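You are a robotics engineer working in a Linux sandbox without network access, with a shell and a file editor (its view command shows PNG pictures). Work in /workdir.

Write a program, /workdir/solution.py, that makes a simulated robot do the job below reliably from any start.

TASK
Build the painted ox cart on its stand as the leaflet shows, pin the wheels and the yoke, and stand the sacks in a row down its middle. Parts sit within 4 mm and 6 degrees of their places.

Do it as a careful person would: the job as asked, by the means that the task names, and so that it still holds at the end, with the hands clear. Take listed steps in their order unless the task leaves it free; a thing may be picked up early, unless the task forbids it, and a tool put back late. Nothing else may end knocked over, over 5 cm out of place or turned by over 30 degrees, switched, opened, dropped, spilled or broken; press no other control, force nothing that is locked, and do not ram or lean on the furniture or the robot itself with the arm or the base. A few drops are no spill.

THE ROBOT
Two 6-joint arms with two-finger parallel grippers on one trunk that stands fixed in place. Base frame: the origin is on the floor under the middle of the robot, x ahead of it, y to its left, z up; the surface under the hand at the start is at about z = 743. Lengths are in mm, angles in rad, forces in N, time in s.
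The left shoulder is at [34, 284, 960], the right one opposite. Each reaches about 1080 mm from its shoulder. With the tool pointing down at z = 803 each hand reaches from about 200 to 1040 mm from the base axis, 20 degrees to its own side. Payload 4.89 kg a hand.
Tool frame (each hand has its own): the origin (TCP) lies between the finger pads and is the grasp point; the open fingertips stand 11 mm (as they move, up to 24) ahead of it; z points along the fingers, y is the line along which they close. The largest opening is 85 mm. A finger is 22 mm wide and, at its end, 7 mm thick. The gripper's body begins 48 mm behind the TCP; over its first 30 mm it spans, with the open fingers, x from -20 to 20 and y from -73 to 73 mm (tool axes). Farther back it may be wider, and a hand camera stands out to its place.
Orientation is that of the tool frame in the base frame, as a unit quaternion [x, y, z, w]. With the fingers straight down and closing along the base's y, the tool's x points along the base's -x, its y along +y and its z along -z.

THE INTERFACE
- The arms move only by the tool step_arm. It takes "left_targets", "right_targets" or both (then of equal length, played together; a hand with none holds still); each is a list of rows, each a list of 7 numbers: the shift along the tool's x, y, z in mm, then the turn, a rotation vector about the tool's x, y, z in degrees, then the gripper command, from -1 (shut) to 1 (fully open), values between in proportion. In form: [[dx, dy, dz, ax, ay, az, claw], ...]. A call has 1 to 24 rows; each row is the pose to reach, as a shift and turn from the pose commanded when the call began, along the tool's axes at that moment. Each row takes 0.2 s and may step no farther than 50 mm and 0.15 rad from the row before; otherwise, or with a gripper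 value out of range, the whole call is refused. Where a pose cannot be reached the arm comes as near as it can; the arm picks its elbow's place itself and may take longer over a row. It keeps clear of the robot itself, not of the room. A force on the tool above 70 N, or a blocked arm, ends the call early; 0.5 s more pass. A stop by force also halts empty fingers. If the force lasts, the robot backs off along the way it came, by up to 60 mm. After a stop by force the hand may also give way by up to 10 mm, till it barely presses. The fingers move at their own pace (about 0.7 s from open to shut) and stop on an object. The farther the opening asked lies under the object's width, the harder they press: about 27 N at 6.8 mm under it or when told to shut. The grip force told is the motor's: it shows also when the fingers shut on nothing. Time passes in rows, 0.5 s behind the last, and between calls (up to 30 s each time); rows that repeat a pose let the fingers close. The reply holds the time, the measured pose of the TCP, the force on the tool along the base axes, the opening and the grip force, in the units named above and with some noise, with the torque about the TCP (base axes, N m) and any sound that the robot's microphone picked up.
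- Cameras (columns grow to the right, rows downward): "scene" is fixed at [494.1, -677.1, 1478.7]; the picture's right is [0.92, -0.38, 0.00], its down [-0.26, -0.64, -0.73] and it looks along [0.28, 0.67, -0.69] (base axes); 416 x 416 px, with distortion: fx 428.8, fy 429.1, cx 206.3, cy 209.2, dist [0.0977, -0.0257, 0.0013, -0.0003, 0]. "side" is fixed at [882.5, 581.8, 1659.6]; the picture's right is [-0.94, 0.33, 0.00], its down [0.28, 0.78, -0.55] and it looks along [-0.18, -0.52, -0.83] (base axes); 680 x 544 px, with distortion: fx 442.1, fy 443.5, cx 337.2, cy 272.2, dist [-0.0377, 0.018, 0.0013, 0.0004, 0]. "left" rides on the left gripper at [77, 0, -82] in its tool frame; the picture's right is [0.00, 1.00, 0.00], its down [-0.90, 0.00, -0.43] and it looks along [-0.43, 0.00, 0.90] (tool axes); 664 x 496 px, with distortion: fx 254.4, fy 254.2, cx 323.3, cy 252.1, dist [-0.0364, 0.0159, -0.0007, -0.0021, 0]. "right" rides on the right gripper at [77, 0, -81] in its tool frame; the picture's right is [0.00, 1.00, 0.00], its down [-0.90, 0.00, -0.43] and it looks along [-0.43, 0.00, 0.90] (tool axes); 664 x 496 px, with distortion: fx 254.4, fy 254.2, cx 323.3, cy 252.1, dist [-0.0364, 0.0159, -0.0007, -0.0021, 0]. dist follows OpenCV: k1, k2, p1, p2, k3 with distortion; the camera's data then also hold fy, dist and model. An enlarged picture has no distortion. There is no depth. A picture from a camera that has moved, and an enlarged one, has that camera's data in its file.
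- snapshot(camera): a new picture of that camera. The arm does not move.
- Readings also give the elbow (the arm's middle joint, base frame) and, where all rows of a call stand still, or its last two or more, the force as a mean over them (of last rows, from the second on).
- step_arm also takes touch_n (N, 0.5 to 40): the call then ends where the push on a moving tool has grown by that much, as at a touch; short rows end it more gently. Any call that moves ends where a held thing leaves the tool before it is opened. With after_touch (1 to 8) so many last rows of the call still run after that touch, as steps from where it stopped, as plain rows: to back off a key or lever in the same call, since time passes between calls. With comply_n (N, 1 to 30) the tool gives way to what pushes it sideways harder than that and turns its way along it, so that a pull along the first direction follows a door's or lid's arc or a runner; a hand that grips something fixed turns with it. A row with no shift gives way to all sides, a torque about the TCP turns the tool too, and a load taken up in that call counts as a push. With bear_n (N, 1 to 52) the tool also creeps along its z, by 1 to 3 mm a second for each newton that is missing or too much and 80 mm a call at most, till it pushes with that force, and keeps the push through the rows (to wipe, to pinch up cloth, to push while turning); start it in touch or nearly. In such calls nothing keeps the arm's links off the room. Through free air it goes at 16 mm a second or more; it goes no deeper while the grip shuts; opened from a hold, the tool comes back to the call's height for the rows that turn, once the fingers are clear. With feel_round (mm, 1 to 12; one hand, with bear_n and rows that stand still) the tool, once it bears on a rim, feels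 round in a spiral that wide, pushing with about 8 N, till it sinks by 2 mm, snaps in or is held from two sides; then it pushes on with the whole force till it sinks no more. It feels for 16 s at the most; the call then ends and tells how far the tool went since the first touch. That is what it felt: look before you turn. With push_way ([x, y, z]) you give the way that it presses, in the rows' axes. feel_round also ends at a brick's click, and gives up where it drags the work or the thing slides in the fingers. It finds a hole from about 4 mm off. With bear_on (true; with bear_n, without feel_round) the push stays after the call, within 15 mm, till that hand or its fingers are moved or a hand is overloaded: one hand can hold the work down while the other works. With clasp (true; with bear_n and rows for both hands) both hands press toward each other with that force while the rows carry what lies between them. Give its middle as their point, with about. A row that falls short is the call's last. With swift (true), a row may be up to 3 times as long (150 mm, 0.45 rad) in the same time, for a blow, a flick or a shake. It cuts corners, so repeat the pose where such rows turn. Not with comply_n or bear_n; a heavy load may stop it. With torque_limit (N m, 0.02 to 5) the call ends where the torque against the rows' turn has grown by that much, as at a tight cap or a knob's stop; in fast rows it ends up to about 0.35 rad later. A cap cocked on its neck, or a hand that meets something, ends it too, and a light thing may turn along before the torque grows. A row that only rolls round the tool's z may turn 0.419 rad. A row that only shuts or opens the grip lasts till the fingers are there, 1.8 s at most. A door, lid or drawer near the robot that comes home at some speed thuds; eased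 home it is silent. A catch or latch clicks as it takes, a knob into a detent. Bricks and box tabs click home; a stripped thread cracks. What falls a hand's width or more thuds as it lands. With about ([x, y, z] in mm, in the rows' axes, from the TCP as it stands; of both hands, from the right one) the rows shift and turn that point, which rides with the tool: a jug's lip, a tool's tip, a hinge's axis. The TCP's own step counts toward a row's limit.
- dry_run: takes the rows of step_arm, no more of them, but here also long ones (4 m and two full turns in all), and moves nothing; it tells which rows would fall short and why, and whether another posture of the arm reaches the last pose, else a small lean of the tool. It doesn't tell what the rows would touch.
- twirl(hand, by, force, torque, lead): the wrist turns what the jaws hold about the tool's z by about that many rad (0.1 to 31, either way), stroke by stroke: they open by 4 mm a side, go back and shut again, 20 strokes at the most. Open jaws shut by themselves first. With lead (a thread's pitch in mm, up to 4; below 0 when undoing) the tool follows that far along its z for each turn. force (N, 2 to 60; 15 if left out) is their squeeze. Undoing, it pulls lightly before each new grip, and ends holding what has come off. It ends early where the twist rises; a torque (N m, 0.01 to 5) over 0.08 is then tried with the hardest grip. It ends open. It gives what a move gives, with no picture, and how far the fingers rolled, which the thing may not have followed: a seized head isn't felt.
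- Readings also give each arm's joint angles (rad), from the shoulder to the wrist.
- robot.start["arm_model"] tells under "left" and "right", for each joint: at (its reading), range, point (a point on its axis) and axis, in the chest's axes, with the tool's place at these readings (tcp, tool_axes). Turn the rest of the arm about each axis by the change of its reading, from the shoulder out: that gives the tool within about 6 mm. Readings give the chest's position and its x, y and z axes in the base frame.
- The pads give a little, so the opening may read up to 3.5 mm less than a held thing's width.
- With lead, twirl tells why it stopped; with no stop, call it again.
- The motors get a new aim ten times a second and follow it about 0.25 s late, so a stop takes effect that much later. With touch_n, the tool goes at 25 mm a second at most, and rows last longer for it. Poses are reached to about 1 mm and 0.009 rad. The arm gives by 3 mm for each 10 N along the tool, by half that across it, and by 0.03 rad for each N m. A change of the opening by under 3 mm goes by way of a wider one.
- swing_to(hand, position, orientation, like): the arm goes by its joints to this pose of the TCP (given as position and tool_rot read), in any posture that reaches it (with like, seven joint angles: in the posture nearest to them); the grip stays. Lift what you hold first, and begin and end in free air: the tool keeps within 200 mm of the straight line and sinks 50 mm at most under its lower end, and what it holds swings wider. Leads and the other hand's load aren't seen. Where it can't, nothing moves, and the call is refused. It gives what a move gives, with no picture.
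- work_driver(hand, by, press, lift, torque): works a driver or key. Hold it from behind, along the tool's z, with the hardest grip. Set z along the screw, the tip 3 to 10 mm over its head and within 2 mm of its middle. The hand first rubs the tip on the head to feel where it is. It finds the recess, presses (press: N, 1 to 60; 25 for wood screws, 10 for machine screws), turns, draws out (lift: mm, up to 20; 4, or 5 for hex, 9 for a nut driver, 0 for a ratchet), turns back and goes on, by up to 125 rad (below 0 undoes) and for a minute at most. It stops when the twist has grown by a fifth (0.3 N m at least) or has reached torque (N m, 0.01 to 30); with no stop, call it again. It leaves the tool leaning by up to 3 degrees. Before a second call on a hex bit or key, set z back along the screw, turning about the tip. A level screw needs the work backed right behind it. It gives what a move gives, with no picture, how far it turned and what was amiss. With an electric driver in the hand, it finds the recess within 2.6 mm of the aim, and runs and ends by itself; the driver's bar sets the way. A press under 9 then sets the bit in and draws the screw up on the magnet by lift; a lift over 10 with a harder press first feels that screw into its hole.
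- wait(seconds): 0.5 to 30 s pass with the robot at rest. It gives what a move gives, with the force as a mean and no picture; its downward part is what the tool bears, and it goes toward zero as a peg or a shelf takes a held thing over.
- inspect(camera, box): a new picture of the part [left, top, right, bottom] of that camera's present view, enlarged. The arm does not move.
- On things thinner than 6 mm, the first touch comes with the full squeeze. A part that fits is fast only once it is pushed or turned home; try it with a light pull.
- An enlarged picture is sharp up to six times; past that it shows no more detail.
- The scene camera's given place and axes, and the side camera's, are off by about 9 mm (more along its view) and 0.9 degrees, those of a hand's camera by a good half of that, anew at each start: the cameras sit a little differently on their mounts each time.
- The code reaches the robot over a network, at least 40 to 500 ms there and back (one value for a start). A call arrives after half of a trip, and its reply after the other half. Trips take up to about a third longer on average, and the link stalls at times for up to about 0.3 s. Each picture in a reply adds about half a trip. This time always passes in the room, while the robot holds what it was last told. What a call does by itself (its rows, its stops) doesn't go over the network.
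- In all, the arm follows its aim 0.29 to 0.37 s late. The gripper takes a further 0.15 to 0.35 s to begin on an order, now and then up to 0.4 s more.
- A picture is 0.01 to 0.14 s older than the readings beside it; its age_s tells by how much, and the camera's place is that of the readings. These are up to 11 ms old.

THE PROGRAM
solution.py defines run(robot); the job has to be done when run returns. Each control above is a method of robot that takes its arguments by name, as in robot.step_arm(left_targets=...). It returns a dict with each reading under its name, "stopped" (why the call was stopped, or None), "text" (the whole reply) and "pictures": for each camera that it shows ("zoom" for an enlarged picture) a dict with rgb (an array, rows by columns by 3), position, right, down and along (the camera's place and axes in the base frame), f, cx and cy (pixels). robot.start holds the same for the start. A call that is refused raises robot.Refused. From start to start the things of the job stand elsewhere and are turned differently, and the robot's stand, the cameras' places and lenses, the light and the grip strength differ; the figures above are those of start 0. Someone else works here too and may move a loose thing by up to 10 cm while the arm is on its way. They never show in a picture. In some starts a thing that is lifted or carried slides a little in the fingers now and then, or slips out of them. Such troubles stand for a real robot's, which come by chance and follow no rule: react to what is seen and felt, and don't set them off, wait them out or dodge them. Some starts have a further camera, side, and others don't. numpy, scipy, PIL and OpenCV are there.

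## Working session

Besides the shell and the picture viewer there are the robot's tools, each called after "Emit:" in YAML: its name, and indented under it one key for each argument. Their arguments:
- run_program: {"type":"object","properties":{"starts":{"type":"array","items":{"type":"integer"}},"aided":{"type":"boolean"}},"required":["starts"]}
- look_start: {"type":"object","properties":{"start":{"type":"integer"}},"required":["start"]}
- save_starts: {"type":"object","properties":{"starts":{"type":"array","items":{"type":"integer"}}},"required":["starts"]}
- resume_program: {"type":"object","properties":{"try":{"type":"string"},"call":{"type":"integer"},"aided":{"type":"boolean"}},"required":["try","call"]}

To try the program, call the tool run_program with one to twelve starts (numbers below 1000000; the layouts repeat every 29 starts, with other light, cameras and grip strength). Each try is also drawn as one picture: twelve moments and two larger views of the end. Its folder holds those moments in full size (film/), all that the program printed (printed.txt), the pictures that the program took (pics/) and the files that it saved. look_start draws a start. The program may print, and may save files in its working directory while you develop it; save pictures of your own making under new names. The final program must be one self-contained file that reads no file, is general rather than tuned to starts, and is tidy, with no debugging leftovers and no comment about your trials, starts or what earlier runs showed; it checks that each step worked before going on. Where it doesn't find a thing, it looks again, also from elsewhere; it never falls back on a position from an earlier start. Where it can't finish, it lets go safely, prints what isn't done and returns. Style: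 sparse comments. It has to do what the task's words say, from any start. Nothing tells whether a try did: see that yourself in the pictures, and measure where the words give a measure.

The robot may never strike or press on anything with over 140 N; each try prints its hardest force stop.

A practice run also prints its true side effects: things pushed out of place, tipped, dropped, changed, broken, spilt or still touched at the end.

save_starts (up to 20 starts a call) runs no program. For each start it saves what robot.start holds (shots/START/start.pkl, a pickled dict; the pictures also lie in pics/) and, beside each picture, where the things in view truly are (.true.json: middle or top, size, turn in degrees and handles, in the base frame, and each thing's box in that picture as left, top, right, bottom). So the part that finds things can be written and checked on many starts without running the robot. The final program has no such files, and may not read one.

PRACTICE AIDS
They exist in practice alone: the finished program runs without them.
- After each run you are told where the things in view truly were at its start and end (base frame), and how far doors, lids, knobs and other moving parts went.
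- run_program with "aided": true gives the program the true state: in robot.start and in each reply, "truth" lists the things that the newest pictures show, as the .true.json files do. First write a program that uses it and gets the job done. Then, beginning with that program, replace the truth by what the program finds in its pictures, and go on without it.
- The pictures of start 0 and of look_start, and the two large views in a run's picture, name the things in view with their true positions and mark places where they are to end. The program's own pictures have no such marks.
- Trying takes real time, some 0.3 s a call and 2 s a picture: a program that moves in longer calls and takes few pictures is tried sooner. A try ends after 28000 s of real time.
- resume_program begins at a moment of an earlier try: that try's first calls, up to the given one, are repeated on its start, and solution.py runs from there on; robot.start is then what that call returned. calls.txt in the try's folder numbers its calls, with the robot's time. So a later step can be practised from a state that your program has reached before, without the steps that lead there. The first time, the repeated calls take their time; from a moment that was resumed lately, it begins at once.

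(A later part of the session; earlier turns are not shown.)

```bash
cd /workdir && ls && wc -l src/* && cat src/a_head.py src/b_mesh.py src/c_view.py
```

```text
alltruth.py
base.py
dev.py
kin.py
mont.py
pics
py
runs
shots
solution.py
src
start0
xp.py
   75 src/a_head.py
   95 src/b_mesh.py
  190 src/c_view.py
  261 src/e_arm.py
  621 total
"""Builds the painted ox cart: stakes, gates and sides, wheels, pins, yoke and sacks."""
import functools
import itertools

import cv2
import numpy as np
from scipy import ndimage
from scipy.spatial import distance
from scipy.spatial.transform import Rotation

HANDS = ('left', 'right')
UP = np.array([0.0, 0.0, 1.0])


# ---------------------------------------------------------------- poses (4 x 4, mm)

def pose(p=(0, 0, 0), R=None):
    T = np.eye(4)
    T[:3, 3] = p
    if R is not None:
        T[:3, :3] = R
    return T


def shift(x=0.0, y=0.0, z=0.0):
    return pose((x, y, z))


def turn(axis, degrees):
    i, j = {'x': (1, 2), 'y': (2, 0), 'z': (0, 1)}[axis]
    c, s = np.cos(np.radians(degrees)), np.sin(np.radians(degrees))
    T = np.eye(4)
    T[i, i], T[i, j], T[j, i], T[j, j] = c, -s, s, c
    return T


def inv(T):
    return pose(-T[:3, :3].T @ T[:3, 3], T[:3, :3].T)


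def apply(T, P):
    return np.asarray(P, float) @ T[:3, :3].T + T[:3, 3]


def twist(v):
    """Pose from a shift in mm and a rotation vector in degrees."""
    return pose(v[:3], Rotation.from_rotvec(v[3:], degrees=True).as_matrix())


def untwist(T):
    return np.r_[T[:3, 3], Rotation.from_matrix(T[:3, :3]).as_rotvec(degrees=True)]


def apart(A, B):
    """Distance in mm and angle in degrees between two poses."""
    v = untwist(inv(A) @ B)
    return np.linalg.norm(v[:3]), np.linalg.norm(v[3:])


def moved(T, d):
    return pose(d) @ T


def unit(v):
    return v / np.maximum(np.linalg.norm(v, axis=-1, keepdims=True), 1e-12)


def angle(a, b):
    return np.degrees(np.arccos(np.clip(unit(a) @ unit(b), -1, 1)))


def heading(T):
    return np.degrees(np.arctan2(T[1, 0], T[0, 0]))


# ---------------------------------------------------------------- shapes

def rect(x0, x1, y0, y1):
    return np.array([(x0, y0), (x1, y0), (x1, y1), (x0, y1)], float)


def circle(r, n=24, x=0.0, y=0.0):
    a = np.arange(n) * 2 * np.pi / n
    return np.c_[x + r * np.cos(a), y + r * np.sin(a)]


class Mesh:
    """Faces, which hide what is behind them, and edges, which are looked for in pictures."""

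    def __init__(self):
        self.tris, self.normals = np.zeros((0, 3, 3)), np.zeros((0, 3))
        self.edges, self.colours = np.zeros((0, 4, 3)), np.zeros(0, int)

    def add(self, tris, normals, edges, colour, T):
        T = np.eye(4) if T is None else T
        R = T[:3, :3]
        tris = np.reshape(tris, (-1, 3, 3))
        self.tris = np.concatenate([self.tris, apply(T, tris)])
        self.normals = np.concatenate([self.normals, np.reshape(normals, (-1, 3)) @ R.T])
        edges = np.reshape(edges, (-1, 4, 3))
        edges = np.concatenate([apply(T, edges[:, :2]), edges[:, 2:] @ R.T], 1)
        self.edges = np.concatenate([self.edges, edges])
        self.colours = np.concatenate([self.colours, np.broadcast_to(colour, len(edges))])
        corners = np.concatenate([self.tris.reshape(-1, 3), self.edges[:, 0]])
        self.low, self.high = corners.min(0), corners.max(0)
        self.middle, self.radius = (self.low + self.high) / 2, np.linalg.norm(self.high - self.low) / 2
        return self

    def join(self, other, T=None):
        return self.add(other.tris, other.normals, other.edges, other.colours, T)

    def loft(self, rings, colour, T=None, plain=False):
        """Solid through (outline, z) rings from the bottom up; outlines run anticlockwise."""
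        P = np.array([np.c_[ring, np.full(len(ring), z)] for ring, z in rings])
        Q = np.roll(P, -1, 1)
        sides = unit(np.cross(Q[1:] - P[:-1], P[1:] - Q[:-1]))
        n = P.shape[1]
        around = np.concatenate([np.tile(-UP, (1, n, 1)), sides, np.tile(UP, (1, n, 1))])
        edges = np.concatenate([np.stack([P, Q, around[:-1], around[1:]], 2),
                                np.stack([P[:-1], P[1:], sides, np.roll(sides, 1, 1)], 2)])
        tris = [np.stack([P[:-1], Q[:-1], Q[1:]], 2), np.stack([P[:-1], Q[1:], P[1:]], 2)]
        normals = [sides, sides]
        for ring, normal in ((P[0, ::-1], -UP), (P[-1], UP)):
            tris.append(np.stack([np.tile(ring[0], (n - 2, 1)), ring[1:-1], ring[2:]], 1))
            normals.append(np.tile(normal, (n - 2, 1)))
        return self.add(np.concatenate([t.reshape(-1, 3, 3) for t in tris]),
                        np.concatenate([v.reshape(-1, 3) for v in normals]),
                        [] if plain else edges, colour, T)

    def prism(self, outline, z0, z1, colour, T=None, plain=False):
        return self.loft([(outline, z0), (outline, z1)], colour, T, plain)

    def box(self, x0, x1, y0, y1, z0, z1, colour, T=None, plain=False):
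        return self.prism(rect(x0, x1, y0, y1), z0, z1, colour, T, plain)

    def lathe(self, profile, colour, T=None, n=24):
        return self.loft([(circle(r, n), z) for r, z in profile], colour, T)

    def hole(self, outline, z, T=None):
        """The rim of a hole in a face that looks along +z."""
        P = np.c_[outline, np.full(len(outline), z)]
        Q = np.roll(P, -1, 0)
        inward = unit(np.cross(UP, Q - P))
        return self.add([], [], np.stack([P, Q, np.tile(UP, (len(P), 1)), inward], 1), HOLE, T)

    def hides(self, T, eye, points, slack=0.6):
        """Which of the points the solid at T covers, seen from eye."""
        back = inv(T)
        eye = apply(back, eye)
        rays = apply(back, points) - eye
        far = np.linalg.norm(rays, axis=1)
        rays /= far[:, None]
        out = np.zeros(len(points), bool)
        near = np.linalg.norm(np.cross(rays, self.middle - eye), axis=1) < self.radius
        a, b, c = (self.tris - eye).transpose(1, 0, 2)
        depth = (a * self.normals).sum(1)
        front = depth < 0
        if not (near.any() and front.any()):
            return out
        a, b, c, depth, normals = a[front], b[front], c[front], depth[front], self.normals[front]
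        rays = rays[near]
        s = [rays @ np.cross(u, v).T for u, v in ((a, b), (b, c), (c, a))]
        facing = rays @ normals.T
        before = (facing < 0) & (facing * far[near, None] < depth - slack * np.abs(facing) - 0.02)
        # Fans over a hollow outline cancel by their winding.
        winding = ((s[0] < 0) & (s[1] < 0) & (s[2] < 0)).astype(int) - ((s[0] > 0) & (s[1] > 0) & (s[2] > 0))
        out[near] = (winding * before).sum(1) > 0
        return out


# ---------------------------------------------------------------- pictures

PLAIN, HOLE, ORANGE, YELLOW, RED, BLUE, GREEN, BRASS, TAN, DARK = range(10)
# hue from, hue to, least saturation, most saturation, least brightness
TINTS = {ORANGE: (2, 24, 0.42, 2, 60), YELLOW: (36, 56, 0.5, 2, 35), RED: (-20, 15, 0.4, 2, 25),
         BLUE: (205, 235, 0.33, 2, 25), GREEN: (110, 175, 0.22, 2, 20), BRASS: (29, 52, 0.45, 2, 30),
         TAN: (21, 44, 0.17, 0.62, 30)}
NOMINAL_MOUNT = pose((77, 0, -81.5), (turn('y', -25.45) @ turn('z', 90))[:3, :3])


class View:
    """A picture without distortion, with the camera's given pose."""

    def __init__(self, picture, camera):
        rgb = np.ascontiguousarray(picture['rgb'])
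        self.f, self.centre = float(picture['f']), np.array([picture['cx'], picture['cy']], float)
        self.size = np.array(rgb.shape[1::-1])
        if picture.get('dist') is not None:
            K = np.array([[self.f, 0, self.centre[0]], [0, picture.get('fy', self.f), self.centre[1]], [0, 0, 1]])
            square = K.copy()
            square[1, 1] = self.f
            maps = cv2.initUndistortRectifyMap(K, np.array(picture['dist'], float), None, square,
                                               tuple(self.size), cv2.CV_32FC1)
            rgb = cv2.remap(rgb, *maps, cv2.INTER_CUBIC, borderMode=cv2.BORDER_REPLICATE)
        self.rgb = rgb.astype(np.float32)
        axes = np.c_[picture['right'], picture['down'], picture['along']]
        self.given = pose(picture['position'], Rotation.from_matrix(axes).as_matrix())
        self.camera = camera
        self.blockers = []
        self.maps = {}

    @property
    def pose(self):
        return self.camera.offset @ self.given @ self.camera.error

    def pixels(self, local):
        return self.centre + self.f * local[..., :2] / np.maximum(local[..., 2:], 1.0)

    def project(self, P):
        return self.pixels(apply(inv(self.pose), P))

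    def inside(self, uv, margin=0):
        return np.all((uv > margin) & (uv < self.size - 1 - margin), -1)

    def on_level(self, uv, z):
        """Where the rays through these pixels meet the level z."""
        uv = np.asarray(uv, float)
        T = self.pose
        rays = np.concatenate([(uv - self.centre) / self.f, np.ones(uv.shape[:-1] + (1,))], -1) @ T[:3, :3].T
        return T[:3, 3] + rays * (z - T[2, 3]) / np.minimum(rays[..., 2:], -1e-3)

    def tint(self, colour):
        """How much each pixel has this colour, from 0 to 1."""
        if not self.maps:
            smooth = cv2.GaussianBlur(self.rgb, (0, 0), 0.8) / self.camera.white
            hue, self.maps['sat'], self.maps['value'] = cv2.split(cv2.cvtColor(smooth, cv2.COLOR_RGB2HSV))
            self.maps['hue'] = (hue + 90) % 360 - 90
        if colour not in self.maps:
            hue, sat, value = (self.maps[k] for k in ('hue', 'sat', 'value'))
            if colour == DARK:
                level = ramp(0.25 - sat, 0.1) * ramp(75 - value, 30)
            else:
                h0, h1, s0, s1, v0 = TINTS[colour]
                level = (ramp(np.minimum(hue - h0, h1 - hue), 6) * ramp(np.minimum(sat - s0, s1 - sat), 0.14)
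                         * ramp(value - v0, 20))
            self.maps[colour] = level.astype(np.float32)
        return self.maps[colour]

    def sees(self, P, solids=()):
        seen = self.inside(self.project(P), 3) & (apply(inv(self.pose), P)[:, 2] > 20)
        for mesh, T in list(solids) + self.blockers:
            if seen.any():
                seen[seen] = ~mesh.hides(T, self.pose[:3, 3], P[seen])
        return seen


def ramp(x, width):
    return np.clip(0.5 + x / width, 0, 1)


def sample(image, uv):
    uv = uv.astype(np.float32)
    return cv2.remap(image, uv[..., 0], uv[..., 1], cv2.INTER_LINEAR, borderMode=cv2.BORDER_REPLICATE)


def outline(view, mesh, T, solids=(), spacing=7.0):
    """Points on the mesh's visible edges: their places on the mesh, pixels, outward normals and colours."""
    to_camera = inv(view.pose) @ T
    eye = inv(to_camera)[:3, 3]
    a, b, n1, n2 = mesh.edges.transpose(1, 0, 2)
    ray = unit(eye - (a + b) / 2)
    f1, f2 = (ray * n1).sum(1), (ray * n2).sum(1)
    rim = (f1 > 0) != (f2 > 0)
    crease = (np.minimum(f1, f2) > 0.08) & ((n1 * n2).sum(1) < 0.75)
    keep = np.where(mesh.colours == HOLE, f1 > 0.1, rim | crease)
    keep &= (apply(to_camera, a)[:, 2] > 20) & (apply(to_camera, b)[:, 2] > 20)
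    a, b, out = a[keep], b[keep], (n1 + n2)[keep]
    colours = np.where(rim | (mesh.colours == HOLE), mesh.colours, PLAIN)[keep]
    ua, ub = view.pixels(apply(to_camera, a)), view.pixels(apply(to_camera, b))
    length = np.minimum(np.linalg.norm(ub - ua, axis=1), 1500)
    ends = np.cumsum(length)
    at = np.arange(spacing / 2, ends[-1] if len(ends) else 0, spacing)
    i = np.searchsorted(ends, at)
    corner = np.minimum(3.0 / length[i], 0.5)
    share = np.clip(1 - (ends[i] - at) / length[i], corner, 1 - corner)
    za, zb = apply(to_camera, a)[i, 2], apply(to_camera, b)[i, 2]
    share = (share * za / (share * za + (1 - share) * zb))[:, None]
    P = a[i] + share * (b[i] - a[i])
    uv = view.pixels(apply(to_camera, P))
    normal = unit(ub - ua)[i] @ np.array([[0, 1.0], [-1, 0]])
    outward = view.pixels(apply(to_camera, P + 0.2 * out[i])) - uv
    normal[(normal * outward).sum(1) < 0] *= -1
    seen = view.sees(apply(T, P), [(mesh, T), *solids])
    return P[seen], uv[seen], normal[seen], colours[i][seen]


def find_edges(view, uv, normal, colours, reach):
    """How far along each normal the edge lies in the picture, in pixels, and how clear it is."""
    step = max(0.5, reach / 10)
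    s = np.arange(-2.0 * reach - 3 * step, 2.0 * reach + 3.5 * step, step)
    line = uv[:, None] + s[None, :, None] * normal[:, None]
    side = 1.5 * normal[:, None, ::-1] * [1, -1]
    rgb = sum(sample(view.rgb, line + k * side) for k in (-1, 0, 1)) / 3
    rgb = np.sqrt(rgb + 10) * 20
    contrast = np.linalg.norm(ndimage.gaussian_filter1d(rgb, 1.4, axis=1, order=1), axis=2) * 3.5
    response = contrast / (contrast + 30)
    for colour in set(colours) & set(TINTS):
        k = colours == colour
        level = sample(view.tint(colour), line[k])
        width = max(2, int(round(2.5 / step)))
        inner = ndimage.uniform_filter1d(level, width, axis=1)
        inner, outer = np.roll(inner, width, 1), np.roll(inner, -width, 1)
        response[k] *= 0.3 + 0.7 * np.clip(1.3 * (inner - outer), 0, 1) + 0.15 * inner
    response[colours == PLAIN] *= 0.6
    peak = (contrast >= np.roll(contrast, 1, 1)) & (contrast > np.roll(contrast, -1, 1)) & (contrast > 5)
    score = response * peak * np.exp(-0.5 * (s / reach) ** 2) * view.inside(line, 1) * (np.abs(s) <= 2 * reach)
    j = np.clip(score.argmax(1), 1, len(s) - 2)
    i = np.arange(len(j))
    a, b, c = contrast[i, j - 1], contrast[i, j], contrast[i, j + 1]
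    offset = s[j] + step * np.clip(0.5 * (a - c) / np.minimum(a - 2 * b + c, -1e-6), -1, 1)
    return offset, response[i, j] * (score[i, j] > 0)


def adjust(sightings, arrange, spread, reaches, spacing=7.0):
    """Least squares on edges.

    sightings are (view, mesh, solids). arrange(x) gives the mesh's pose in each of them and may set
    the cameras' errors. x starts at zero, from where it is expected to stray by about spread.
    reaches are the search widths in mm, round by round. Gives x, its covariance, the share of the
    edges that the pictures bear out, and their number.
    """
    spread = np.asarray(spread, float)
    x = np.zeros(len(spread))
    covariance, support, count = np.diag(spread ** 2), 0.0, 0

    def across(x):
        poses = arrange(x)
        return np.concatenate([(sightings[k][0].project(apply(poses[k], P)) * n).sum(1) for k, P, n in found])

    for reach_mm in reaches:
        found, goal, clear, width = [], [], [], []
        for k, ((view, mesh, solids), T) in enumerate(zip(sightings, arrange(x))):
            P, uv, normal, colours = outline(view, mesh, T, solids, spacing)
            if len(P):
                scale = view.f / np.median(apply(inv(view.pose) @ T, P)[:, 2])
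                reach = float(np.clip(reach_mm * scale, 1.3, 60))
                offset, response = find_edges(view, uv, normal, colours, reach)
                found.append((k, P, normal))
                goal.append((uv * normal).sum(1) + offset)
                clear.append(response)
                width.append(np.full(len(P), reach))
        if not found:
            break
        goal, clear, width = map(np.concatenate, (goal, clear, width))
        now = across(x)
        J = np.stack([across(x + 0.01 * e) - now for e in np.eye(len(x))], 1) / 0.01
        dx = np.zeros(len(x))
        for narrow in (1.5, 1.0, 0.7, 0.5, 0.4, 0.4):
            miss = goal - now - J @ dx
            weight = clear / (1 + (miss / (narrow * width)) ** 2) ** 2 / np.maximum(width, 2.0) ** 2
            H = J.T @ (weight[:, None] * J) + np.diag(spread ** -2)
            dx = np.linalg.solve(H, J.T @ (weight * (goal - now)) - x / spread ** 2)
        x += dx
        miss = goal - now - J @ dx
        covariance, count = np.linalg.inv(H), len(goal)
        support = float(np.mean((np.abs(miss) < 0.7 * width) * np.minimum(clear / 0.25, 1)))
    arrange(x)
    return x, covariance, support, count
```

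```bash
cd /workdir && cat src/e_arm.py && cat dev.py xp.py alltruth.py mont.py
```

```text
# ---------------------------------------------------------------- the arms

UPPER_ARM, FOREARM, WRIST_OFFSET, WRIST, TOOL = 425.0, 392.0, 134.0, 100.0, 242.0
JOINT_LOW = np.array([-2.9, -1.5, 0.3, -1.1, 0.3, -2.98])
JOINT_HIGH = np.array([2.9, 1.9, 2.75, 4.7, 2.84, 2.98])
FLANGE = pose(R=np.array([[-1, 0, 0], [0, 0, -1], [0, -1, 0.0]]))
MIRROR = np.diag([1.0, -1, 1, 1])
OPEN = 85.0


def chain(a, b, radius, gap):
    """Balls (x, y, z, radius) along a line."""
    n = int(np.linalg.norm(np.subtract(b, a)) / gap) + 2
    return np.c_[np.linspace(a, b, n), np.full(n, radius)]


def carry(T, balls):
    return np.c_[apply(T, balls[:, :3]), balls[:, 3]]


def finger_reach(width):
    """How far the fingertips stand ahead of the TCP."""
    return np.sqrt(57.5 ** 2 - (width / 2 - 5.7) ** 2) - 33


def linkage(width):
    """Lines (y0, z0, y1, z1, radius, half breadth) of one finger, the pad first."""
    h, tip = width / 2, finger_reach(width)
    swing = np.arctan2(tip + 33, h - 5.7) - 0.99
    crank = (30.6 + 31.7 * np.cos(swing), -83.5 + 31.7 * np.sin(swing))
    return [(h + 3.7, tip - 3.7, h + 3.7, tip - 35, 3.7, 11), (h + 7, tip - 20, h + 9, tip - 42, 5, 11),
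            (h + 8, tip - 44.5, h + 25.5, tip - 51, 7.5, 16), (13.2, -77.5, h + 7.5, tip - 44.5, 6.5, 19.5),
            (h + 25.5, tip - 51, *crank, 7.5, 15), (*crank, 30.6, -83.5, 8, 15)]


@functools.lru_cache(None)
def hand_balls(width):
    """The hand with its camera, as balls in the tool frame."""
    balls = [chain((0, 0, -108), (0, 0, -250), 42, 25), chain((0, -18, -88), (0, 18, -88), 24, 18),
             chain((84, -10, -96), (84, 10, -96), 23, 20), chain((84, 0, -100), (35, 0, -145), 14, 15)]
    for y0, z0, y1, z1, r, half in linkage(width):
        for side, x in itertools.product((1, -1), (r - half, 0, half - r)):
            balls.append(chain((x, side * y0, z0), (x, side * y1, z1), r, 1.7 * r))
    return np.concatenate(balls)


@functools.lru_cache(None)
def hand_mesh(width):
    """The hand as it blocks a camera's view."""
    mesh = Mesh().box(-23, 23, -42, 42, -140, -66, PLAIN, plain=True)
    mesh.prism(circle(41, 10), -300, -95, PLAIN, plain=True)
    across = turn('y', 90) @ turn('z', 90)
    for y0, z0, y1, z1, r, half in linkage(width):
        for side in (1, -1):
            a, b = np.array([side * y0, z0]), np.array([side * y1, z1])
            d = unit(b - a) * (r + 0.8)
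            e = np.array([-d[1], d[0]])
            mesh.prism(np.array([a - d - e, b + d - e, b + d + e, a - d + e]), -half - 0.8, half + 0.8,
                       PLAIN, across, plain=True)
    return mesh


class Room:
    """Boxes and upright-in-their-frame cylinders (pose, half sizes, round) to keep clear of."""

    def __init__(self, blocks, balls=None):
        self.R = np.array([T[:3, :3] for T, _, _ in blocks])
        self.p = np.array([T[:3, 3] for T, _, _ in blocks])
        self.half = np.array([half for _, half, _ in blocks], float)
        self.round = np.array([r for _, _, r in blocks], bool)
        self.balls = balls

    def clearance(self, balls):
        local = np.abs((balls[None, :, :3] - self.p[:, None]) @ self.R)
        local[self.round, :, 0] = np.hypot(local[self.round, :, 0], local[self.round, :, 1])
        local[self.round, :, 1] = -1e3
        d = local - self.half[:, None]
        out = np.maximum(d, 0)
        gap = (np.sqrt((out * out).sum(2)) + np.minimum(d.max(2), 0) - balls[:, 3]).min()
        if self.balls is not None:
            between = distance.cdist(balls[:, :3], self.balls[:, :3]) - balls[:, 3:] - self.balls[:, 3]
            gap = min(gap, between.min() - 6)
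        return gap


class Camera:
    def __init__(self):
        self.error, self.offset = np.eye(4), np.eye(4)
        self.white = np.ones(3, np.float32)


class Arm:
    """One arm: its kinematics, its readings and its moves."""

    def __init__(self, robot, name):
        self.robot, self.name = robot, name
        self.flip = np.eye(4) if name == 'left' else MIRROR
        self.side = self.flip[1, 1]
        start = robot.start
        self.base = np.add(start['arm_model'][name]['point'][0], start['chest position']) * [1, self.side, 1]
        self.camera = Camera()
        self.read(start)
        self.opening = self.width
        self.mount = NOMINAL_MOUNT
        self.load = np.zeros((0, 4))

    def read(self, reply):
        get = lambda key: reply[f'{self.name}_{key}']
        self.sensed = pose(get('position'), Rotation.from_quat(get('tool_rot')).as_matrix())
        self.width = float(get('width'))
        self.force = np.array(reply.get(f'{self.name}_mean force', get('force')), float)
        self.stopped = reply['stopped']

    @property
    def at(self):
        return self.camera.offset @ self.sensed

    def joints(self, T, slack=0.0):
        """Joint angles for this tool pose with the elbow up, or None."""
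        T = self.flip @ T @ self.flip
        w = T[:3, 3] - TOOL * T[:3, 2] - self.base
        if np.hypot(w[0], w[1]) < 2 * WRIST_OFFSET:
            return None
        q1 = -np.arctan2(w[1], w[0]) - np.arcsin(WRIST_OFFSET / np.hypot(w[0], w[1]))
        A = turn('z', np.degrees(q1))[:3, :3]
        w, R = A @ w, A @ T[:3, :3]
        q5, phi = np.arccos(np.clip(-R[1, 2], -1, 1)), np.arctan2(-R[0, 2], -R[2, 2])
        M = (turn('y', np.degrees(phi)) @ turn('x', np.degrees(q5)) @ FLANGE)[:3, :3].T @ R
        a, b = w[0] - WRIST * np.cos(phi), w[2] + WRIST * np.sin(phi)
        c = (a * a + b * b - UPPER_ARM ** 2 - FOREARM ** 2) / (2 * UPPER_ARM * FOREARM)
        if abs(c) > 1:
            return None
        q3 = np.arccos(c)
        q2 = np.arctan2(a, b) - np.arctan2(FOREARM * np.sin(q3), UPPER_ARM + FOREARM * c)
        q = np.array([q1, q2, q3, q2 + q3 - phi, q5, -np.arctan2(M[1, 0], M[0, 0])])
        return q if np.all((q > JOINT_LOW - slack) & (q < JOINT_HIGH + slack)) else None

    def frames(self, q):
        """Shoulder, elbow, first wrist joint and tool, of the arm taken as a left one."""
        q = np.degrees(q)
        shoulder = pose(self.base) @ turn('z', -q[0]) @ turn('y', q[1])
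        elbow = shoulder @ shift(z=UPPER_ARM) @ turn('y', q[2])
        wrist = elbow @ shift(z=FOREARM) @ turn('y', -q[3])
        tool = wrist @ shift(WRIST, -WRIST_OFFSET) @ turn('x', q[4]) @ shift(y=-TOOL) @ FLANGE @ turn('z', -q[5])
        return shoulder, elbow, wrist, tool

    def tool(self, q):
        return self.flip @ self.frames(q)[3] @ self.flip

    LINKS = (chain((0, -138, 0), (0, -138, UPPER_ARM), 62, 70),
             chain((0, -7, 0), (0, -7, FOREARM), 50, 45),
             np.concatenate([chain((0, 8, 0), (0, -WRIST_OFFSET, 0), 46, 35),
                             chain((-15, -WRIST_OFFSET, 0), (WRIST, -WRIST_OFFSET, 0), 46, 35)]))

    def balls(self, q, width=None, load=None):
        *links, tool = self.frames(q)
        hand = [hand_balls(round(self.width if width is None else width)), self.load if load is None else load]
        return np.concatenate([carry(self.flip @ T, b) for T, b in zip(links, self.LINKS)]
                              + [carry(self.flip @ tool @ self.flip, np.concatenate(hand))])

    @property
    def q(self):
        return self.joints(self.at, slack=1.0)

    def clearance(self, room, T, width=None, load=None):
        q = self.joints(T)
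        return -np.inf if q is None else room.clearance(self.balls(q, width, load))

    def play(self, poses, **options):
        """Runs through tool poses, each a row; gives the reason if it was stopped."""
        claw = float(np.clip(2 * self.opening / OPEN - 1, -1, 1))
        origin = self.at
        for i in range(0, len(poses), 24):
            rows = [[*map(float, untwist(inv(origin) @ T)), claw] for T in poses[i:i + 24]]
            self.read(self.robot.step_arm(**{self.name + '_targets': rows}, **options))
            if self.stopped:
                break
            origin = poses[i:i + 24][-1]
        return self.stopped

    def line(self, goal, step=8.0, **options):
        """A straight, exact move; with touch_n it ends at a touch."""
        start = self.at
        v = untwist(inv(start) @ goal)
        n = int(max(np.linalg.norm(v[:3]) / step, np.linalg.norm(v[3:]) / min(step, 5))) + 1
        return self.play([start @ twist(v * (i + 1) / n) for i in range(n)], comply_n=30, **options)

    def settle(self, goal, within=0.25, tries=3):
        for _ in range(tries):
            far, turned = apart(self.at, goal)
            if far < within and turned < within:
                break
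            self.line(goal)

    def grip(self, opening):
        self.opening = opening
        self.play([self.at] * 4)

    def wait(self, seconds=0.5):
        self.read(self.robot.wait(seconds=seconds))

    def between(self, qa, qb, step, bend):
        """Joint angles from qa to qb, so close that the tool steps no more than step mm and bend degrees."""
        n = 1
        while True:
            qs = np.linspace(qa, qb, n + 1)
            tools = [self.tool(q) for q in qs]
            worst = max(max(np.divide(apart(a, b), (step, bend))) for a, b in zip(tools, tools[1:]))
            if worst <= 1:
                return list(qs[1:])
            n = int(n * worst) + 1

    def route(self, room, goal, margin=14.0):
        """Joint angles of a clear way to goal, or None."""
        qa, qb = self.q, self.joints(goal)
        if qa is None or qb is None:
            return None
        ends = [(self.tool(q), room.clearance(self.balls(q))) for q in (qa, qb)]

        def clear(a, b):
            for q in self.between(a, b, 16, 5):
                T = self.tool(q)
                need = min([margin] + [gap - 1.5 + 0.1 * apart(E, T)[0] for E, gap in ends])
                if room.clearance(self.balls(q)) < need:
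                    return False
            return True

        def raised(T, lift):
            inward = unit((self.base * [1, self.side, 1] - T[:3, 3]) * [1, 1, 0])
            options = (self.joints(moved(T, UP * lift + inward * k), 0.05) for k in (0, 0.2 * lift, 0.5 * lift, lift))
            return next((q for q in options if q is not None), None)

        def ways():
            yield []
            lifts = sorted(itertools.product((0, 40, 90, 150, 230), repeat=2), key=sum)[1:]
            for la, lb in lifts:
                yield [raised(T, lift) for (T, _), lift in zip(ends, (la, lb)) if lift]
            chance = np.random.default_rng(0)
            for _ in range(150):
                a, b = (self.joints(moved(T, chance.uniform((-1, -1, 0), (1, 1, 1.5)) * chance.uniform(20, 130)), 0.05)
                        for T, _ in ends)
                middle = (qa + qb) / 2 + chance.normal((-0.1, -0.3, 0, 0, 0, 0), 0.25)
                yield [a, np.clip(middle, JOINT_LOW, JOINT_HIGH), b]

        for vias in ways():
            if all(q is not None for q in vias):
                stops = [qa, *vias, qb]
                if all(clear(a, b) for a, b in zip(stops, stops[1:])):
                    return stops
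        return None

    def follow(self, stops):
        step = 24 if len(self.load) else 36
        qs = [q for a, b in zip(stops, stops[1:]) for q in self.between(a, b, step, 6.5)]
        if len(qs) > 1:
            qs = [(stops[0] + qs[0]) / 2] + qs
        before = ([stops[0]] + qs)[-2]
        qs[-1:] = [before + (qs[-1] - before) * k for k in (0.6, 0.85, 0.95, 1.0)]
        return self.play([self.tool(q) for q in qs])


import pickle,glob,json,sys,os,time
import numpy as np
np.set_printoptions(precision=2,suppress=True,linewidth=200)
def load(*names):
    g=sys._getframe(1).f_globals
    for f in sorted(glob.glob('/workdir/src/*.py')):
        if not names or os.path.basename(f)[0] in names[0]: exec(compile(open(f).read(),f,'exec'),g)
class Cam:
    def __init__(s): s.error=np.eye(4); s.offset=np.eye(4); s.white=np.float32([1.04,1.02,.94])
def loadviews(D,g,cams=None):
    from PIL import Image
    cams=cams or {h:Cam() for h in('left','right')};V={}
    for d in pickle.load(open(D+'/log.pkl','rb')):
        d['rgb']=np.array(Image.open(D+'/'+d['name']+'.png')); V[d['name']]=g['View'](d,cams[d['cam']]); V[d['name']].read=d['read']
    return V,cams
def draw(g,view,things,name=None,solids=()):
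    import cv2
    im=np.clip(view.rgb[...,::-1],0,255).astype(np.uint8).copy()
    for mesh,T in things:
        P,uv,n,c=g['outline'](view,mesh,T,[t for t in things if t[0] is not mesh or t[1] is not T]+list(solids),4.0)
        for p in uv: im[int(round(p[1])),int(round(p[0]))]=(255,255,0); cv2.circle(im,(int(p[0]*16),int(p[1]*16)),10,(255,255,0),-1,cv2.LINE_AA,4)
    if name: cv2.putText(im,name,(4,16),0,.55,(0,255,0),2)
    return np.pad(im,((0,max(0,496-im.shape[0])),(0,max(0,664-im.shape[1])),(0,0)))[:496,:664]
def sheet(I,cols=3,out='/tmp/a.png',scale=1):
    import cv2
    I=list(I)
    while len(I)%cols: I.append(I[0]*0)
    im=np.vstack([np.hstack(I[i:i+cols]) for i in range(0,len(I),cols)])
    cv2.imwrite(out,im if scale==1 else cv2.resize(im,None,fx=scale,fy=scale,interpolation=cv2.INTER_AREA))
def shapefit(g,views,build,p0,free,reaches,cams=(),intr=False,say=True):
    """build(p)->list of (mesh,T); free: names"""
    p=dict(p0); from scipy.optimize import least_squares
    for reach in reaches:
        th=build(p);obs=[]
        for v in views:
            for k,(m,T) in enumerate(th):
                P,uv,n,c=g['outline'](v,m,T,th[:k]+th[k+1:],5.0)
                if not len(P): continue
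                a,b=m.edges[:,0],m.edges[:,1];d=b-a
                t=np.clip(((P[:,None]-a)*d).sum(2)/np.maximum((d*d).sum(1),1e-9),0,1)
                i=np.linalg.norm(a+t[...,None]*d-P[:,None],axis=2).argmin(1);t=t[np.arange(len(P)),i]
                sc=v.f/np.median(np.linalg.norm(g['apply'](T,P)-v.pose[:3,3],axis=1));r=float(np.clip(reach*sc,1.3,60))
                o,w=g['find_edges'](v,uv,n,c,r);obs.append((v,k,i,t[:,None],n,(uv*n).sum(1)+o,np.sqrt(w),r))
        E0=[c.error.copy() for c in cams];n0=len(free)
        def res(x,raw=False):
            q=dict(p);q.update({f:p[f]+x[j] for j,f in enumerate(free)});th=build(q)
            for j,c in enumerate(cams): c.error=E0[j]@g['twist'](x[n0+6*j:n0+6*j+6])
            out=[]
            for v,k,i,t,n,goal,w,r in obs:
                m,T=th[k];P=m.edges[i,0]*(1-t)+m.edges[i,1]*t
                e=(v.project(g['apply'](T,P))*n).sum(1)-goal
                out.append(e[w>.4] if raw else e*w/r)
            return out if raw else np.concatenate(out+[x*.05])
        s=least_squares(res,np.zeros(n0+6*len(cams)),loss='cauchy',f_scale=.3,diff_step=None,max_nfev=12)
        e=res(s.x,True);p.update({f:p[f]+s.x[j] for j,f in enumerate(free)})
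    if say:
        print('median |res| px',np.median(np.abs(np.concatenate(e))).round(2),[float(np.median(np.abs(k)).round(2)) for k in e if len(k)][:40])
        print({f:round(float(p[f]),2) for f in free},[g['untwist'](c.error) for c in cams])
    return p
import pickle
from PIL import Image
np.set_printoptions(precision=2,suppress=True,linewidth=200)
def down(p,yaw=0,pitch=0,roll=0): return pose(p)@turn('z',yaw)@turn('x',roll)@turn('y',180-pitch)
def lookat(eye,target,roll=0):
    z=unit(np.array(target,float)-eye);d=unit(UP-z*z[2])
    return pose(eye,np.c_[np.cross(d,z),d,z])@turn('z',roll)@inv(NOMINAL_MOUNT)
class X:
    def __init__(s,robot):
        s.r=robot;s.a={h:Arm(robot,h) for h in HANDS};s.log=[]
        s.blocks=[(shift(800,0,693),(290,900,50),False),(shift(848,7,803),(90,110,60),False),(shift(1100,0,850),(80,200,100),False)]
    def go(s,h,T):
        a=s.a[h];o=s.a['right' if h=='left' else 'left']
        st=a.route(Room(s.blocks,o.balls(o.q)),T)
        if st is None: print('NO ROUTE',h,T[:3,3],a.joints(T,1));return
        r=a.follow(st)
        if r or apart(a.at,T)[0]>3: print('go',h,T[:3,3],r,apart(a.at,T))
    def snap(s,cam,name,P=None,z=6):
        a=s.a[cam];box=None
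        if P is not None:
            l=apply(inv(a.at@NOMINAL_MOUNT),P);u,v=l[:2]/l[2]*254.4+[323.3,252.1];w,hh=664/z,496/z
            x=min(max(u-w/2,0),664-w);y=min(max(v-hh/2,0),496-hh);box=[int(x),int(y),int(x+w),int(y+hh)]
        r=s.r.snapshot(camera=cam) if box is None else s.r.inspect(camera=cam,box=box)
        p=r['pictures'][cam if box is None else 'zoom']
        Image.fromarray(p['rgb']).save(name+'.png')
        d={k:v for k,v in p.items() if k!='rgb'}; d.update(name=name,cam=cam,box=box,read={h:(s.a[h].at,s.a[h].width) for h in HANDS})
        s.log.append(d); pickle.dump(s.log,open('log.pkl','wb'))
import json,glob,sys,pickle
def truth(s):
    th={}
    for f in sorted(glob.glob(f'shots/{s}/pics/*.true.json')):
        for t in json.load(open(f))['things']:
            th[(t['name'],tuple(t['centre']))]=t
    return [th[k] for k in sorted(th)]
if __name__=='__main__':
  for s in map(int,sys.argv[1:]):
    st=pickle.load(open(f'shots/{s}/start.pkl','rb'))
    print('==',s,list(st['pictures']),st['left_position'],st['right_position'],st['chest position'],st['left_tool_rot'],st['right_tool_rot'])
    for t in truth(s): print('  ',t['name'],t['centre'],t['size'],t['yaw'],t['tilt'],t['foot_top_z'],{k:v for k,v in t.items() if k not in('name','centre','size','yaw','tilt','foot_top_z','box')})
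import cv2,numpy as np,sys
def mont(names,cols=3,out='/tmp/a.png',scale=1):
    I=[cv2.imread(n if n.endswith('.png') else n+'.png') for n in names]
    I=[cv2.resize(i,(int(664*scale),int(496*scale)),interpolation=cv2.INTER_AREA) if (i.shape[1]!=664 or scale!=1) else np.pad(i,((0,9),(0,0),(0,0)))[:496].copy() for i in I]
    for i,n in zip(I,names): cv2.putText(i,n.split('/')[-1],(4,16),0,.55,(0,255,0),2)
    while len(I)%cols: I.append(I[0]*0)
    cv2.imwrite(out,np.vstack([np.hstack(I[i:i+cols]) for i in range(0,len(I),cols)]))
if __name__=='__main__': mont(sys.argv[3:],int(sys.argv[1]),scale=float(sys.argv[2]))
```

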